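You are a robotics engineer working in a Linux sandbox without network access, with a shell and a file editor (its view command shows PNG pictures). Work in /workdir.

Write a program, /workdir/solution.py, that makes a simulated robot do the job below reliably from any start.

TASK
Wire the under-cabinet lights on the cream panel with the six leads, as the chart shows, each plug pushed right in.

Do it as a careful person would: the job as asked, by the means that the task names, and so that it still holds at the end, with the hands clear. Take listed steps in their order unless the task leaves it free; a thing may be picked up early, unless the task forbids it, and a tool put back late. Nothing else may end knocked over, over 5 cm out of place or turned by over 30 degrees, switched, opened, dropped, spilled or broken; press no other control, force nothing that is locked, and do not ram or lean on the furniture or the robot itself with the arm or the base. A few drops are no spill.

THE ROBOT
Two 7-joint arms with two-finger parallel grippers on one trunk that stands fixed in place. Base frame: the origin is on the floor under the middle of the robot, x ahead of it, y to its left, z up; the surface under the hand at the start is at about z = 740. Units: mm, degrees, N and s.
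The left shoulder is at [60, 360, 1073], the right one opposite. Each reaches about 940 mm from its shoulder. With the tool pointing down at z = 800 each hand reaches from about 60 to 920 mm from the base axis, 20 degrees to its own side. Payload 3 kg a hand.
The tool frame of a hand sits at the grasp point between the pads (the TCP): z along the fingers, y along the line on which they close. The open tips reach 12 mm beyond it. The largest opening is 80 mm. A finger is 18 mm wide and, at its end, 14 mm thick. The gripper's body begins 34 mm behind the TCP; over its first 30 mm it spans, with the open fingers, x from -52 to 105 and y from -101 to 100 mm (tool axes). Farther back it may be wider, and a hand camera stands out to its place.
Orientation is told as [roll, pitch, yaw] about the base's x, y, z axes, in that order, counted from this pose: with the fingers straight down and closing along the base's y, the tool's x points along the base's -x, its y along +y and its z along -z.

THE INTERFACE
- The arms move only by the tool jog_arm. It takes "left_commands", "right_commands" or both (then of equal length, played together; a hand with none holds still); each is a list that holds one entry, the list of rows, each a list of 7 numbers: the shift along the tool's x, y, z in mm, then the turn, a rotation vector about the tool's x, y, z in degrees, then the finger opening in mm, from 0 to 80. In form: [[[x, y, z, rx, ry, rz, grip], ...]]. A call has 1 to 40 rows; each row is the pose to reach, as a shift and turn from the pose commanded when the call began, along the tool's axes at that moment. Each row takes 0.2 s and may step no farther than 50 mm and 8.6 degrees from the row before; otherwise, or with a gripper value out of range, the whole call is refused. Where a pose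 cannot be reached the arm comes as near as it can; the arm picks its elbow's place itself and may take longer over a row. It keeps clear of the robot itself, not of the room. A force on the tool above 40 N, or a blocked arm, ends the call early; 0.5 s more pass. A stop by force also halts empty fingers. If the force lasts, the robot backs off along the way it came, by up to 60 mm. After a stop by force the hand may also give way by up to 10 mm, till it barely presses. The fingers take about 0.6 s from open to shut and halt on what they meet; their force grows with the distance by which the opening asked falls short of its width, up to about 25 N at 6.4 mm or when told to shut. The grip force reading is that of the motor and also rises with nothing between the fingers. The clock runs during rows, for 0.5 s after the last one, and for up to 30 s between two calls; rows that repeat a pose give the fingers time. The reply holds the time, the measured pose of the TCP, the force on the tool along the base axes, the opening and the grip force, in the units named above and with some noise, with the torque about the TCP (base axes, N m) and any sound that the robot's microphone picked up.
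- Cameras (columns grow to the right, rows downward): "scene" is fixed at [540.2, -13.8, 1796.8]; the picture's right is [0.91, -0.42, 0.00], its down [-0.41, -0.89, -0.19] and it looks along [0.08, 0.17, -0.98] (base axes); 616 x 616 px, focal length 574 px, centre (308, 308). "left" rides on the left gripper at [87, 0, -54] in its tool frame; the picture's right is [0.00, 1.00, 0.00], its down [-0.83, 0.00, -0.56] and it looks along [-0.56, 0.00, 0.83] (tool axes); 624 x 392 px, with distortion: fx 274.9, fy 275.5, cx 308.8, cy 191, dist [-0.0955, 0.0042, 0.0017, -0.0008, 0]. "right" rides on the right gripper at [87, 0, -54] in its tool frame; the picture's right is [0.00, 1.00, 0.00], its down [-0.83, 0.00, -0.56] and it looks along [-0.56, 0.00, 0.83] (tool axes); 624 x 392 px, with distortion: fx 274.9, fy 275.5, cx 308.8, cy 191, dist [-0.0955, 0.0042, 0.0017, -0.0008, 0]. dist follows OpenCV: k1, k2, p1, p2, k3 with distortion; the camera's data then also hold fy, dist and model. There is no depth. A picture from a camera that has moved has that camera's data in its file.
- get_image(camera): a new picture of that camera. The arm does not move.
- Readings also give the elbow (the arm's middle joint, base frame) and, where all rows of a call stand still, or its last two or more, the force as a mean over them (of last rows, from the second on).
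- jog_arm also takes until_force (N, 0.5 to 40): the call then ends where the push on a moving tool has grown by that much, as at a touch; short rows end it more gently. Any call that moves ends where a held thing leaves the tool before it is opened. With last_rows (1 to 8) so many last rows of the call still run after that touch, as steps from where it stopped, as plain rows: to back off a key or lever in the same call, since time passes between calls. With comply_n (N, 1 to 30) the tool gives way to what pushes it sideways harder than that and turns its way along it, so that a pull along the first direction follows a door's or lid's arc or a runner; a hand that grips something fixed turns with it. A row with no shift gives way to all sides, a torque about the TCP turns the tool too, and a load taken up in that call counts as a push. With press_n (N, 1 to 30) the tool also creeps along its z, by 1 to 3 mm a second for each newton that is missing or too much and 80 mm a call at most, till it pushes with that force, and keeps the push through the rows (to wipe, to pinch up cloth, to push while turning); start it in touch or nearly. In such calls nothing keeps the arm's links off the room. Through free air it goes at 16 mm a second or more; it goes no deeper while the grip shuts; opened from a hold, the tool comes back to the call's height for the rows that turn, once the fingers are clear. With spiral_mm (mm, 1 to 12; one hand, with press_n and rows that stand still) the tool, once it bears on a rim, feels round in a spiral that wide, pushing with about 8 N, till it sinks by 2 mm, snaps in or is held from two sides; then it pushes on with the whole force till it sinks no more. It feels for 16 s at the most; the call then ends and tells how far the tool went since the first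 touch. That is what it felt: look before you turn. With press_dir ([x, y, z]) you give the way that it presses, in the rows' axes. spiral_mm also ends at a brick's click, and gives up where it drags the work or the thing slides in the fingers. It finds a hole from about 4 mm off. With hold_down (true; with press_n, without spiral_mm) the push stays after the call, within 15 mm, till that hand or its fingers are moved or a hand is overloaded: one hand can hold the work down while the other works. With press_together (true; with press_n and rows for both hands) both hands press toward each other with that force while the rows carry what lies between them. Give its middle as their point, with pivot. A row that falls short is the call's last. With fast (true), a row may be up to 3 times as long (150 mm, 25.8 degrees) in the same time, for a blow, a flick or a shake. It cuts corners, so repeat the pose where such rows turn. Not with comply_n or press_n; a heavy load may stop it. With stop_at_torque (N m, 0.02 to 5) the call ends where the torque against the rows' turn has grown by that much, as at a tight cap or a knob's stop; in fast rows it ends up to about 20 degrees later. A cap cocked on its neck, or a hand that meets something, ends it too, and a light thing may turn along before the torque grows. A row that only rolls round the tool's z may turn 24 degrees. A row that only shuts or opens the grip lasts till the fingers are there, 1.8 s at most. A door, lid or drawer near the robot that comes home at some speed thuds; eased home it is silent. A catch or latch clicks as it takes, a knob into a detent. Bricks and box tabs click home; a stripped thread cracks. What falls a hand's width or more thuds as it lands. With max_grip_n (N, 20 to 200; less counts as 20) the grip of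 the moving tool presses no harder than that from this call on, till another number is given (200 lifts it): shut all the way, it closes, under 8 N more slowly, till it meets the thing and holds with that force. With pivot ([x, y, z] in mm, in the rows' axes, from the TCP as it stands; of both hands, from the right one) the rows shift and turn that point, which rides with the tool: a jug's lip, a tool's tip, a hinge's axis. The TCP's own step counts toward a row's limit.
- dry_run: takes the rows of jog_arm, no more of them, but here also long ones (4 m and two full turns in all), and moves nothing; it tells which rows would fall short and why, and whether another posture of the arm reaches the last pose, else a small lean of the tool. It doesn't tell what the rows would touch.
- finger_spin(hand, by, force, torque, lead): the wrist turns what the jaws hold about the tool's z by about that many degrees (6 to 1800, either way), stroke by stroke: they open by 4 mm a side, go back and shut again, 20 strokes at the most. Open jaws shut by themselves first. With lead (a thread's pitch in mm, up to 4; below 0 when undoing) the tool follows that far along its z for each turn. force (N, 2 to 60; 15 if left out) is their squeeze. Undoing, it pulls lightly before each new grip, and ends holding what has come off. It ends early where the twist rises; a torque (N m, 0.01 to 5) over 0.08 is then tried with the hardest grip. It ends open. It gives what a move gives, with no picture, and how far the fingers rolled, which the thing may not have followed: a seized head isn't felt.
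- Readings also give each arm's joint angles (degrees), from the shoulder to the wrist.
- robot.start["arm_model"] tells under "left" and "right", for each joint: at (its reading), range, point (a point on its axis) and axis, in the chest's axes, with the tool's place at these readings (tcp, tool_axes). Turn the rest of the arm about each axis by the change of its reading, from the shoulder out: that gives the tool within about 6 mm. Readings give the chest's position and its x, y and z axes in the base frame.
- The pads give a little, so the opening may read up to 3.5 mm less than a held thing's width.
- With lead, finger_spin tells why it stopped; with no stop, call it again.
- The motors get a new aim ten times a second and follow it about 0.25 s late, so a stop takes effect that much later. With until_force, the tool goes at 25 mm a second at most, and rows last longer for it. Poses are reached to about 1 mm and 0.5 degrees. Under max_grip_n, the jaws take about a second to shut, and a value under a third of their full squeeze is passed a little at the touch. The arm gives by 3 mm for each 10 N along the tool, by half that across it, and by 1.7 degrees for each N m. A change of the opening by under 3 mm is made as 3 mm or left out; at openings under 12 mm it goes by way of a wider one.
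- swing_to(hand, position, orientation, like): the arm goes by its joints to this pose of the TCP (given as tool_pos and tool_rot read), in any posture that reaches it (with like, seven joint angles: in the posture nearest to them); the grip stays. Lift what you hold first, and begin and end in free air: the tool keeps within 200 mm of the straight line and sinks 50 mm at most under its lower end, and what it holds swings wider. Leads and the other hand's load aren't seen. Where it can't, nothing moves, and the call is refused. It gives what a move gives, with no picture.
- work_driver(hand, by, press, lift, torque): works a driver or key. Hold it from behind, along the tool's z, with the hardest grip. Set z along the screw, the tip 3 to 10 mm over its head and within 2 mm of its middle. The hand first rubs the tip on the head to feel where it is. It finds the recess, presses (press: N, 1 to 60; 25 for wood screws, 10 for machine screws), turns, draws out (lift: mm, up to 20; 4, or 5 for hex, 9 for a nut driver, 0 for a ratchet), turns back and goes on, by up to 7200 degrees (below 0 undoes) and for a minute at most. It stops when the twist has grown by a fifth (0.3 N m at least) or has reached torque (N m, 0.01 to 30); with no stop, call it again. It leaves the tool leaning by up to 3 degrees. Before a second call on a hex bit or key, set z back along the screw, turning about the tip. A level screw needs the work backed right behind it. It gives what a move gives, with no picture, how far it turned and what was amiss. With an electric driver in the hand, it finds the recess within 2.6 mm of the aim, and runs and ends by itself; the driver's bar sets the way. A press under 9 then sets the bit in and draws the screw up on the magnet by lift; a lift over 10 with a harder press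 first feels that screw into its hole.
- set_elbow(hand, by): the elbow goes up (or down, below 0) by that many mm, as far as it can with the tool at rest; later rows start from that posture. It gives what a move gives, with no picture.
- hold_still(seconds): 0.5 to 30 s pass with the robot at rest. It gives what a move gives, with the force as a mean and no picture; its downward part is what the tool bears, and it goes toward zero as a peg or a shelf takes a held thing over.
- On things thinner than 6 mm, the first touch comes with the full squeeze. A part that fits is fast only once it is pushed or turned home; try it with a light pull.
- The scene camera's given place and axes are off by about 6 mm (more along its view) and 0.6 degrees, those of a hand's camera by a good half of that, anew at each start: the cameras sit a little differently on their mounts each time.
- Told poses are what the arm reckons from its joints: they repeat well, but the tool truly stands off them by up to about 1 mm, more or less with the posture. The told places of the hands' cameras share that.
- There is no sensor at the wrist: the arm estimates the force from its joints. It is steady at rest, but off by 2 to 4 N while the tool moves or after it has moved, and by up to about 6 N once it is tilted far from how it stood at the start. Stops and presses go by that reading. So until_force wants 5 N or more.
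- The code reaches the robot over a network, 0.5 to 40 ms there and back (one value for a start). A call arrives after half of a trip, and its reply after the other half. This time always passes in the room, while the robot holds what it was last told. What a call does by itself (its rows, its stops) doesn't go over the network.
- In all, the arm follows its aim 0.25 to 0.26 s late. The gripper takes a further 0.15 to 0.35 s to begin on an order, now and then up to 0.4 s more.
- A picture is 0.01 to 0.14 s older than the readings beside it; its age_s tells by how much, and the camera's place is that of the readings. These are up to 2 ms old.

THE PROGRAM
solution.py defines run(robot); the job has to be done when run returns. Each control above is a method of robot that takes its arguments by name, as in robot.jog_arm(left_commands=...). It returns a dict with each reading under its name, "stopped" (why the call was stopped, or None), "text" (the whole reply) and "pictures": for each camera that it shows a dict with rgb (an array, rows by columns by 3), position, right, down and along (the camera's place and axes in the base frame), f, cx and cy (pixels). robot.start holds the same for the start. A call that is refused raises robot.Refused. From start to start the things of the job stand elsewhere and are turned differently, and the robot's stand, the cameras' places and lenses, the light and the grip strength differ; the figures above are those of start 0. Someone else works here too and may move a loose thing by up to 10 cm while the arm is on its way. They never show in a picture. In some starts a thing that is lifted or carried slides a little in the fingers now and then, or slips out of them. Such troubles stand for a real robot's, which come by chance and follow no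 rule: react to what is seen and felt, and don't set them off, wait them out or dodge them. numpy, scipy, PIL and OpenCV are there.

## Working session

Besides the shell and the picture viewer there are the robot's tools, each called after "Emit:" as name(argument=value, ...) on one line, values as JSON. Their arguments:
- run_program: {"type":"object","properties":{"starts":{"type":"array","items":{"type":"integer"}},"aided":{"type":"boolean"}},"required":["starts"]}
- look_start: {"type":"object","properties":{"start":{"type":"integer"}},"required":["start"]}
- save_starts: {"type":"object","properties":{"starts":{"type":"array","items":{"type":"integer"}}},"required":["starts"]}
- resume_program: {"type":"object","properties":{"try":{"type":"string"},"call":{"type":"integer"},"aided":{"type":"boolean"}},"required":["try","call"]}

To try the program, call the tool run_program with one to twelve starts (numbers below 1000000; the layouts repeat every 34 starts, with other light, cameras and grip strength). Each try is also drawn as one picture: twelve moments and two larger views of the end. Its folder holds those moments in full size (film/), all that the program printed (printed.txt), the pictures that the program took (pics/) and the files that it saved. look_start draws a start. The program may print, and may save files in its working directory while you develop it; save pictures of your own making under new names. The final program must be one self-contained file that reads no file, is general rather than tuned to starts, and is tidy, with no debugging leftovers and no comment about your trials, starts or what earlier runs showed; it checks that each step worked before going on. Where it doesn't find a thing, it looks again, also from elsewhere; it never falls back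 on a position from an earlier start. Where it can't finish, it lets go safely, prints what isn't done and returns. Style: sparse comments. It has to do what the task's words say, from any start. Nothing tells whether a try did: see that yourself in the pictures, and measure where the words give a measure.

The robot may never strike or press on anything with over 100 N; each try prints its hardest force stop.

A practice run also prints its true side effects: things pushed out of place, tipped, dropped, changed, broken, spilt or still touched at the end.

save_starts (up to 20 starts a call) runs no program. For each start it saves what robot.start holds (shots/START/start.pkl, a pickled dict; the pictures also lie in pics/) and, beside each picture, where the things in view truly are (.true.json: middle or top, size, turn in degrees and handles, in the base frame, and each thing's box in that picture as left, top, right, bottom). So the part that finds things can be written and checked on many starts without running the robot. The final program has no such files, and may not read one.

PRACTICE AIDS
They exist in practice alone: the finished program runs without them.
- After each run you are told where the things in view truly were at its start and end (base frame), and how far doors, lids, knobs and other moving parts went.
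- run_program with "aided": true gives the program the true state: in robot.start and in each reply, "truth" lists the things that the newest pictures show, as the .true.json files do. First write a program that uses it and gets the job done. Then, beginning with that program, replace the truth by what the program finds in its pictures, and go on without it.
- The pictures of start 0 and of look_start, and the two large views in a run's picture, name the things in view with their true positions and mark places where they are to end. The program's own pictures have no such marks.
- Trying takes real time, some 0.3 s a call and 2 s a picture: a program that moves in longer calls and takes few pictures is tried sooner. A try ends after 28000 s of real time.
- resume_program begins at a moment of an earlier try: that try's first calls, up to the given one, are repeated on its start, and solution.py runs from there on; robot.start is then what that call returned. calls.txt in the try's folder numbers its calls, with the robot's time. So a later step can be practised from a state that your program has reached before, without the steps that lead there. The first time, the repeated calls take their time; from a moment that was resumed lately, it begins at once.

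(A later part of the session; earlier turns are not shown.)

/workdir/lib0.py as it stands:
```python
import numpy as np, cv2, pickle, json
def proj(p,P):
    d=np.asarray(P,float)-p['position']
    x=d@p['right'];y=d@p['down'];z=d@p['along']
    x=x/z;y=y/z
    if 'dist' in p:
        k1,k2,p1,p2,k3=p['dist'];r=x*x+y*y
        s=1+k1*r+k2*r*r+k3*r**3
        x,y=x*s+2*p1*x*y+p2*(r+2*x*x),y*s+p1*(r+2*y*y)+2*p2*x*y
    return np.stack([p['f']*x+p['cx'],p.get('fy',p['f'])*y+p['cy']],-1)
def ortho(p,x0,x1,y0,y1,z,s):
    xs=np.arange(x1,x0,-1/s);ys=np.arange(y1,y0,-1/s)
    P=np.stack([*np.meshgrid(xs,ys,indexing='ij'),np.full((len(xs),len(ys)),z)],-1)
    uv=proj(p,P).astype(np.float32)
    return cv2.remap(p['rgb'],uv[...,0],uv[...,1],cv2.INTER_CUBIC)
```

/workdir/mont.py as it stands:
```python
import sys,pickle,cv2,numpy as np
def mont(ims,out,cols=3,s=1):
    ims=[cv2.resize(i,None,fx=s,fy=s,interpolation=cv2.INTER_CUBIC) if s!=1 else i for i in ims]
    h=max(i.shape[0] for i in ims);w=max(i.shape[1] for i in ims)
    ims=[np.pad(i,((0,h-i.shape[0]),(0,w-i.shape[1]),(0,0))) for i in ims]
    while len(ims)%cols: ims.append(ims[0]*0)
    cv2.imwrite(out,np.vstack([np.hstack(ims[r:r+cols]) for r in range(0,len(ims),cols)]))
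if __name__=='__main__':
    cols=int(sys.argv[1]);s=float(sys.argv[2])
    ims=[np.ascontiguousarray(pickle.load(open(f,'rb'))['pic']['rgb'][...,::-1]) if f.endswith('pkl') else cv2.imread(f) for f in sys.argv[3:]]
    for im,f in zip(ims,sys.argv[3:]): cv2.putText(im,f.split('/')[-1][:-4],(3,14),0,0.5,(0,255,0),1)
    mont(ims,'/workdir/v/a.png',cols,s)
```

View /workdir/v/a.png

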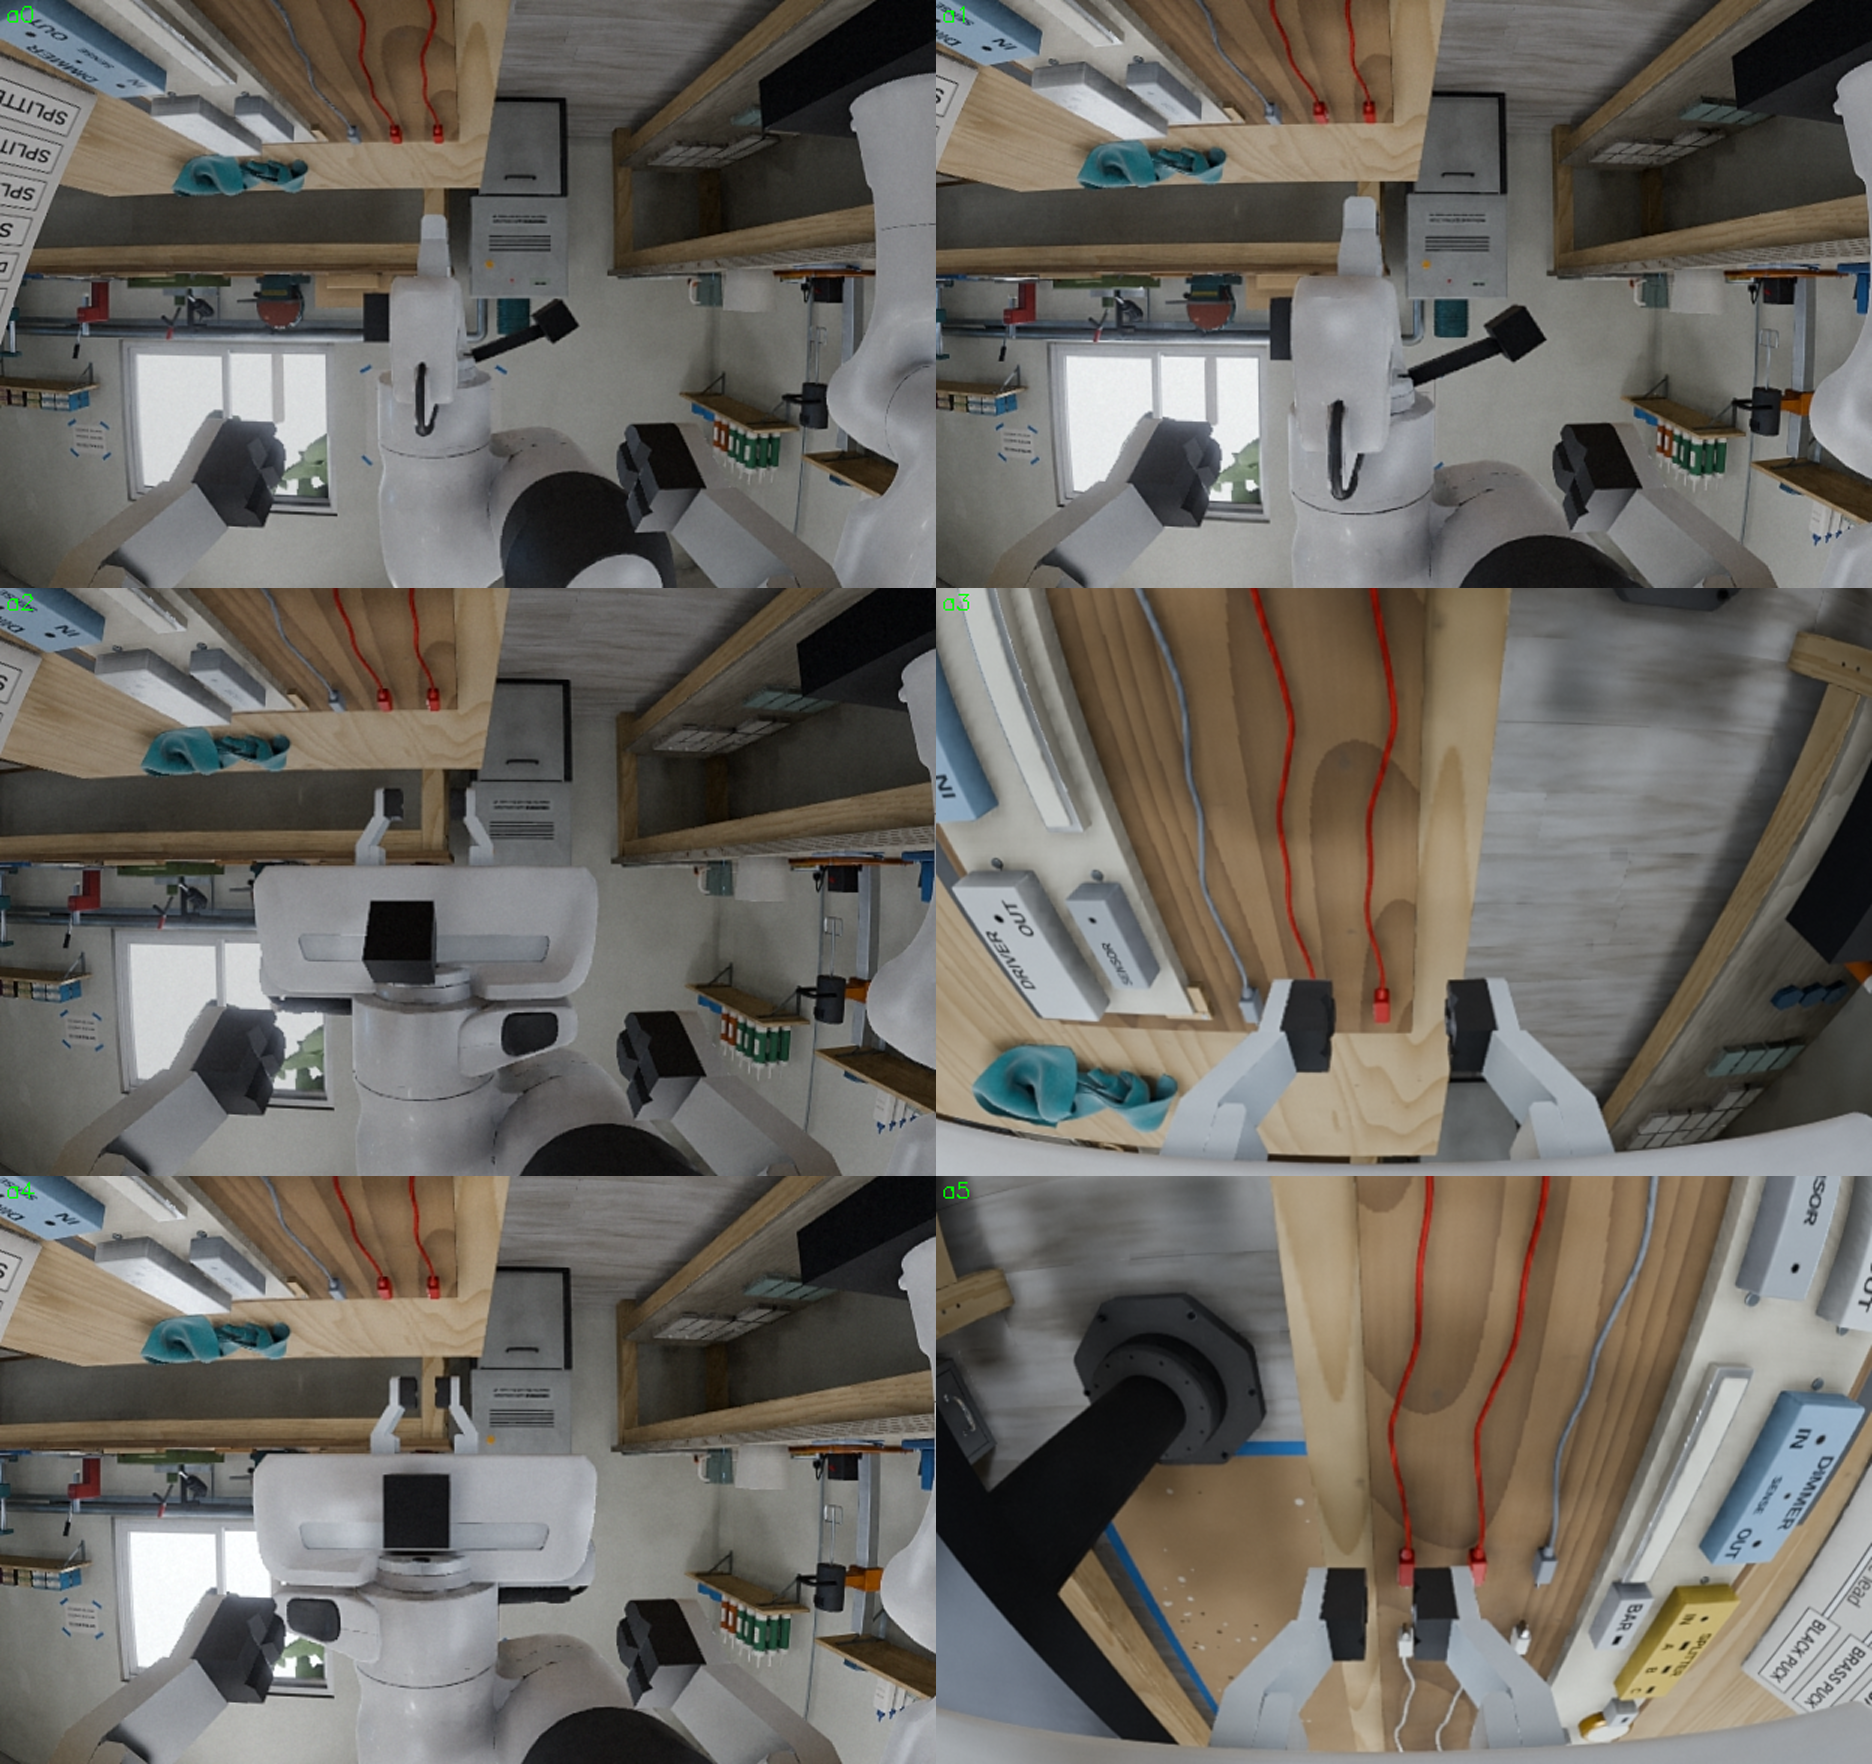

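```bash
cd /workdir; cat >> lib0.py <<'E'
from scipy.spatial.transform import Rotation as Rot
np.set_printoptions(suppress=True,precision=2,linewidth=200)
R0=np.diag([-1.,1,-1])
def rpy(r): return Rot.from_euler('xyz',r,degrees=True).as_matrix()@R0
def load(f): return pickle.load(open(f,'rb'))
def plane(p,o,ex,ey,x0,x1,y0,y1,s,grid=10):
    xs=np.arange(x0,x1,1/s);ys=np.arange(y0,y1,1/s)
    X,Y=np.meshgrid(xs,ys)
    P=np.asarray(o,float)+X[...,None]*np.asarray(ex,float)+Y[...,None]*np.asarray(ey,float)
    uv=proj(p,P).astype(np.float32)
    im=np.ascontiguousarray(cv2.remap(p['rgb'],uv[...,0],uv[...,1],cv2.INTER_CUBIC)[...,::-1])
    if grid:
        o=im.copy()
        for x in range(int(np.ceil(x0/grid))*grid,int(x1),grid):
            u=int(round((x-x0)*s)); cv2.line(o,(u,0),(u,o.shape[0]),(0,255,0),1); cv2.putText(im,str(x),(u+1,12),0,0.35,(0,255,255),1); cv2.putText(o,str(x),(u+1,12),0,0.35,(0,255,255),1)
        for y in range(int(np.ceil(y0/grid))*grid,int(y1),grid):
            u=int(round((y-y0)*s)); cv2.line(o,(0,u),(o.shape[1],u),(0,255,0),1); cv2.putText(im,str(y),(1,u-1),0,0.35,(0,255,255),1); cv2.putText(o,str(y),(1,u-1),0,0.35,(0,255,255),1)
        im=cv2.addWeighted(im,.7,o,.3,0)
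    return im
E
python3 -c "
from lib0 import *
from mont import mont
d=load('runs/005_start0/a1.pkl'); R=rpy(d['left_tool_rot']); p=np.array(d['left_tool_pos'])
a=plane(d['pic'],p-R[:,1]*12,R[:,0],R[:,2],-80,130,-170,30,4)
d=load('runs/005_start0/a4.pkl'); R=rpy(d['left_tool_rot']); p=np.array(d['left_tool_pos'])
b=plane(d['pic'],p-R[:,0]*9,R[:,1],R[:,2],-110,110,-170,30,4)
mont([a,b],'v/a.png',2)
"; python3 mont.py 4 0.75 runs/005_start0/a{6,7,8,9,10,11,12,13,15,19,20,21,22,23,24,25,26,27,28,29,30,31}.pkl; cp v/a.png v/b.png; python3 -c "
from lib0 import *
from mont import mont
d=load('runs/005_start0/a1.pkl'); R=rpy(d['left_tool_rot']); p=np.array(d['left_tool_pos'])
a=plane(d['pic'],p-R[:,1]*12,R[:,0],R[:,2],-80,130,-170,30,4)
d=load('runs/005_start0/a4.pkl'); R=rpy(d['left_tool_rot']); p=np.array(d['left_tool_pos'])
b=plane(d['pic'],p-R[:,0]*9,R[:,1],R[:,2],-110,110,-170,30,4)
mont([a,b],'v/a.png',2)
"
```

```text
(no output)
```

View /workdir/v/a.png

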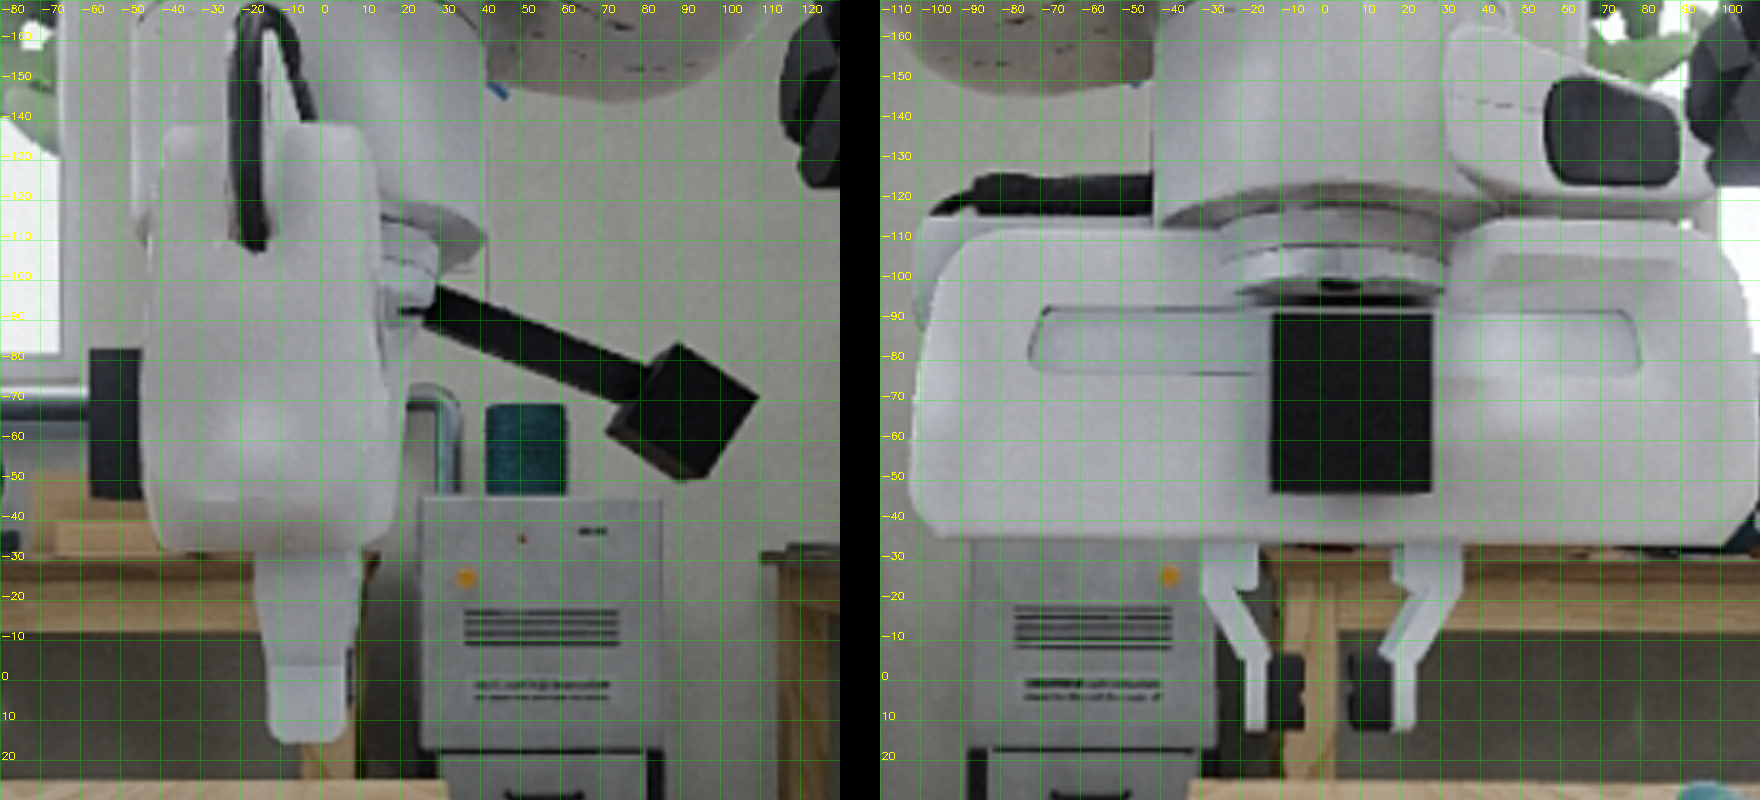

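View /workdir/v/b.png

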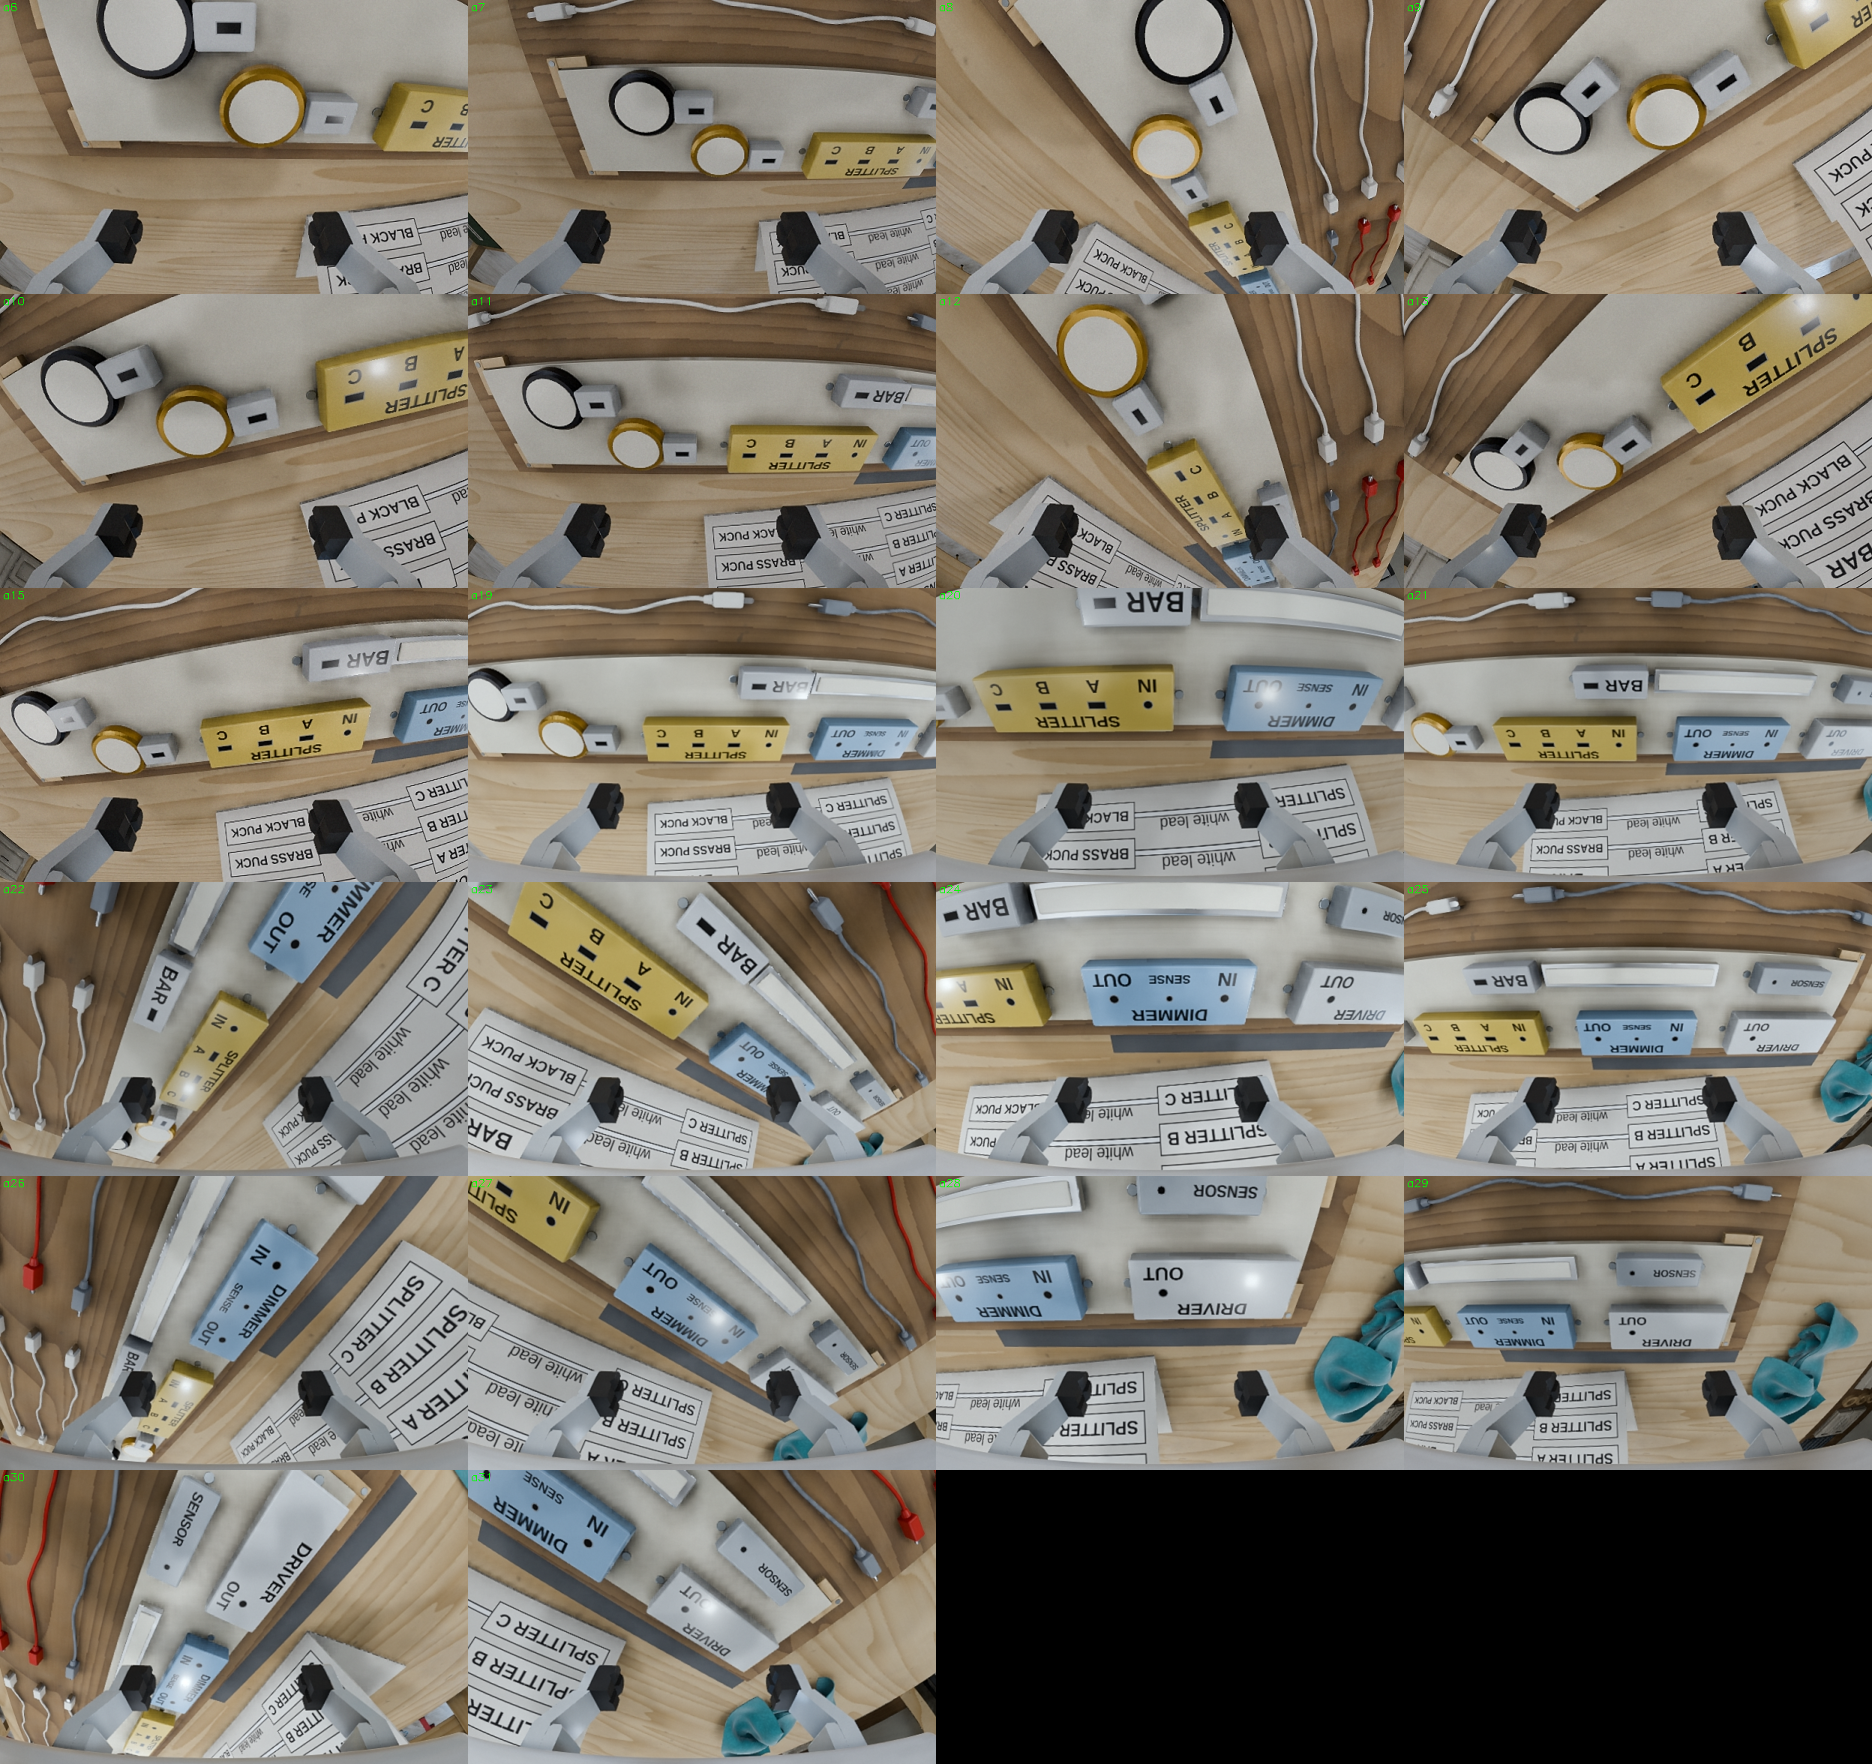

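```bash
cd /workdir; cat > ba0.py <<'E'
from lib0 import *
from scipy.optimize import least_squares
import sys
S={'drv':[820,398,782],'din':[820,305,778],'dse':[820,263,778],'dout':[820,220,778],'sin':[820,133,778],'A':[820,92,778],'B':[820,52,778],'C':[820,12,778],'brass':[818,-58,778],'black':[762,-134,778],'bar':[752,108,778],'sen':[753,398,778]}
names=list(S); X=np.array([S[k] for k in names],float)
V=[]
for i in range(6,32):
    d=load(f'runs/005_start0/a{i}.pkl'); h='right' if i<19 else 'left'
    V.append((h,d['pic'],rpy(d[h+'_tool_rot']),np.array(d[h+'_tool_pos'])))
def cam(v,e):
    h,p,R,t=v; k=e[:6] if h=='left' else e[6:]
    q=dict(p); C=np.stack([p['right'],p['down'],p['along']],1)
    q['position']=p['position']+C@k[:3]; C=C@Rot.from_rotvec(k[3:],degrees=True).as_matrix()
    q['right'],q['down'],q['along']=C.T
    return q
def detect(q,P,w):
    s=4
    uv=proj(q,P)
    if (P-q['position'])@q['along']<30 or not(10<uv[0]<614 and 10<uv[1]<382) or np.linalg.norm(P-q['position'])>260: return None
    im=plane(q,P,[1,0,0],[0,1,0],-14,14,-16,16,s,0).astype(np.float32).max(2)
    bg=np.median(im); lo=cv2.GaussianBlur(im,(0,0),2).min()
    if lo>0.6*bg: return None
    n,l,st,c=cv2.connectedComponentsWithStats((im<(bg+lo)/2).astype(np.uint8))
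    best=None
    for k in range(1,n):
        x,y,ww,hh,a=st[k]
        if x==0 or y==0 or x+ww==im.shape[1] or y+hh==im.shape[0]: continue
        o=c[k]/s-[14,16]
        if a/(ww*hh)<0.62 or a<60 or np.hypot(*o)>w: continue
        if best is None or np.hypot(*o)<best[0]: best=(np.hypot(*o),o,ww/s,hh/s,a/s/s)
    if best: return proj(q,P+[*best[1],0]),best[2:]
e=np.zeros(12)
for it,w in enumerate([10,8,5,3,2]):
    O=[]
    for i,v in enumerate(V):
        q=cam(v,e)
        for j in range(12):
            r=detect(q,X[j],w)
            if r: O.append((i,j,r[0],r[1]))
    def res(x):
        cs=[cam(v,x[:12]) for v in V]; P=x[12:].reshape(-1,3)
        return np.r_[np.concatenate([proj(cs[i],P[j])-u for i,j,u,_ in O]),x[:12]/np.array([3,3,3,.35,.35,.35]*2)*.3]
    r=least_squares(res,np.r_[e,X.ravel()],loss='soft_l1',f_scale=0.5)
    e=r.x[:12];X=r.x[12:].reshape(-1,3)
    print(len(O),np.median(abs(r.fun)),np.std(r.fun),e)
for j,k in enumerate(names): print(k,X[j],sum(o[1]==j for o in O),np.median([o[3] for o in O if o[1]==j],0))
R=r.fun[:-12].reshape(-1,2)
for i in range(len(V)): print(i,V[i][0],V[i][3],np.mean([R[n] for n,o in enumerate(O) if o[0]==i],0),sum(o[0]==i for o in O))
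pickle.dump((e,X),open('ba0.pkl','wb'))
E
python3 ba0.py
```

```text
83 0.20931155715173794 2.761035201176442 [ 2.09  0.1  -5.07 -0.6   0.44  0.11  3.68 -2.09 11.72 -0.36 -0.38 -0.29]
126 0.21042836503073659 0.5579747004408918 [ 1.8  -0.83 -4.21 -0.68  0.55  0.12  3.61 -2.68 13.03 -0.3  -0.37 -0.31]
127 0.20127879927669312 0.5642696581047455 [ 1.8  -0.76 -4.26 -0.67  0.55  0.13  3.64 -2.6  12.97 -0.29 -0.38 -0.31]
126 0.20776785161299927 0.5117713686212755 [ 1.81 -0.85 -4.09 -0.67  0.55  0.13  3.63 -2.64 13.14 -0.27 -0.37 -0.33]
125 0.2128924682226767 0.43330767525647196 [ 1.92 -0.57 -4.54 -0.67  0.52  0.13  3.64 -2.35 12.68 -0.28 -0.38 -0.33]
drv [815.28 400.1  774.94] 5 [ 6.5   6.5  32.69]
din [815.25 308.07 775.09] 8 [ 6.25  6.38 31.19]
dse [815.25 265.04 775.13] 9 [ 4.25  4.25 14.44]
dout [815.26 222.09 775.2 ] 8 [ 6.25  6.5  31.09]
sin [815.15 135.2  775.41] 12 [ 6.5   6.5  32.84]
A [815.11  95.29 775.5 ] 14 [ 5.75 13.38 72.97]
B [814.88  55.27 775.81] 14 [ 5.75 13.5  73.94]
C [814.91  15.3  775.75] 15 [ 6.   13.5  75.12]
brass [812.72 -54.77 775.99] 14 [ 5.88 13.5  74.5 ]
black [ 756.71 -129.3   776.48] 8 [ 5.75 13.38 75.  ]
bar [745.13 112.12 775.22] 11 [ 5.75 13.25 71.38]
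sen [745.13 400.12 774.92] 7 [ 4.25  4.25 14.06]
0 right [ 829.5 -130.2  860.8] [ 0.47 -1.36] 4
1 right [ 759.3 -129.6  898.6] [0.71 0.24] 3
2 right [ 800.9 -129.7  869.9] [ 0.07 -0.12] 3
3 right [ 799.5 -130.   870.5] [ 0.27 -0.4 ] 2
4 right [815.2 -77.9 864.6] [-0.53  0.31] 5
5 right [759.9 -40.1 899.8] [ 0.09 -0.04] 6
6 right [800.4 -39.9 870.2] [-0.53 -0.3 ] 4
7 right [799.8 -40.3 869. ] [ 0.05 -0.17] 4
8 right [799.5 -38.1 869.1] [0.83 0.1 ] 5
9 right [768.1  27.3 892.4] [-0.15  0.31] 6
10 right [768.4  27.3 891.5] [0.   0.19] 6
11 right [768.5  27.2 890.5] [-0.02  0.14] 6
12 right [767.7  29.  890.8] [-0.09 -0.19] 6
13 left [759.9  52.5 899. ] [0.36 0.2 ] 6
14 left [830.7 147.2 860.1] [ 0.07 -0.58] 6
15 left [759.9 150.5 898.6] [-0.01 -0.08] 6
16 left [800.1 150.4 870.8] [-0.26 -0.02] 4
17 left [799.8 148.7 870.5] [ 0.14 -0.15] 7
18 left [830.3 260.5 860.8] [0.01 0.21] 8
19 left [760.2 259.7 898.6] [0.05 0.1 ] 5
20 left [799.4 260.  870.2] [-0.39  0.39] 3
21 left [800.4 259.7 870.5] [-0.06 -0.17] 5
22 left [830.  400.1 860.6] [0.07 0.  ] 5
23 left [760.9 400.  898.4] [0.13 0.1 ] 3
24 left [800.1 400.3 871.1] [-0.79 -0.37] 3
25 left [800.3 399.4 869. ] [-0.    0.46] 4
```

```bash
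cd /workdir; cat >> lib0.py <<'E'
def fix(p,k):
    q=dict(p); C=np.stack([p['right'],p['down'],p['along']],1)
    q['position']=p['position']+C@k[:3]; C=C@Rot.from_rotvec(k[3:],degrees=True).as_matrix()
    q['right'],q['down'],q['along']=C.T
    return q
E
python3 -c "
from lib0 import *
from mont import mont
e,X=load('ba0.pkl')
def G(run,i,h): return fix(load(f'runs/{run}_start0/a{i}.pkl')['pic'],e[:6] if h=='l' else e[6:])
ims=[]
ims.append(plane(G('004',1,'l'),[0,0,762],[0,1,0],[1,0,0],470,545,555,585,8,5))
ims.append(plane(G('004',1,'l'),[0,0,754],[0,1,0],[1,0,0],470,545,555,585,8,5))
ims.append(plane(G('004',1,'l'),[616,0,0],[0,1,0],[0,0,-1],470,545,-770,-740,8,5))
ims.append(plane(G('004',1,'l'),[0,0,762],[0,1,0],[1,0,0],470,545,660,690,8,5))
ims.append(plane(G('004',1,'l'),[674,0,0],[0,1,0],[0,0,-1],470,545,-770,-740,8,5))
ims.append(plane(G('004',1,'l'),[668,0,0],[0,1,0],[0,0,-1],470,545,-770,-740,8,5))
ims.append(plane(G('004',6,'r'),[0,0,762],[0,1,0],[1,0,0],-285,-210,555,585,8,5))
ims.append(plane(G('004',6,'r'),[620,0,0],[0,1,0],[0,0,-1],-285,-210,-770,-740,8,5))
ims.append(plane(G('004',6,'r'),[616,0,0],[0,1,0],[0,0,-1],-285,-210,-770,-740,8,5))
ims.append(plane(G('004',5,'r'),[0,0,762],[0,1,0],[1,0,0],40,115,555,585,8,5))
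ims.append(plane(G('004',5,'r'),[620,0,0],[0,1,0],[0,0,-1],40,115,-770,-740,8,5))
ims.append(plane(G('004',5,'r'),[616,0,0],[0,1,0],[0,0,-1],40,115,-770,-740,8,5))
mont(ims,'v/a.png',3)
ims=[]
for z in (775,752):
  ims.append(np.hstack([plane(G('005',7,'r'),[0,0,z],[0,1,0],[1,0,0],-270,-20,705,865,2.2,20),plane(G('005',19,'l'),[0,0,z],[0,1,0],[1,0,0],-20,140,705,865,2.2,20),plane(G('005',25,'l'),[0,0,z],[0,1,0],[1,0,0],140,340,705,865,2.2,20),plane(G('005',29,'l'),[0,0,z],[0,1,0],[1,0,0],340,540,705,865,2.2,20)]))
cv2.imwrite('v/b.png',np.vstack(ims))
"
```

```text
(no output)
```

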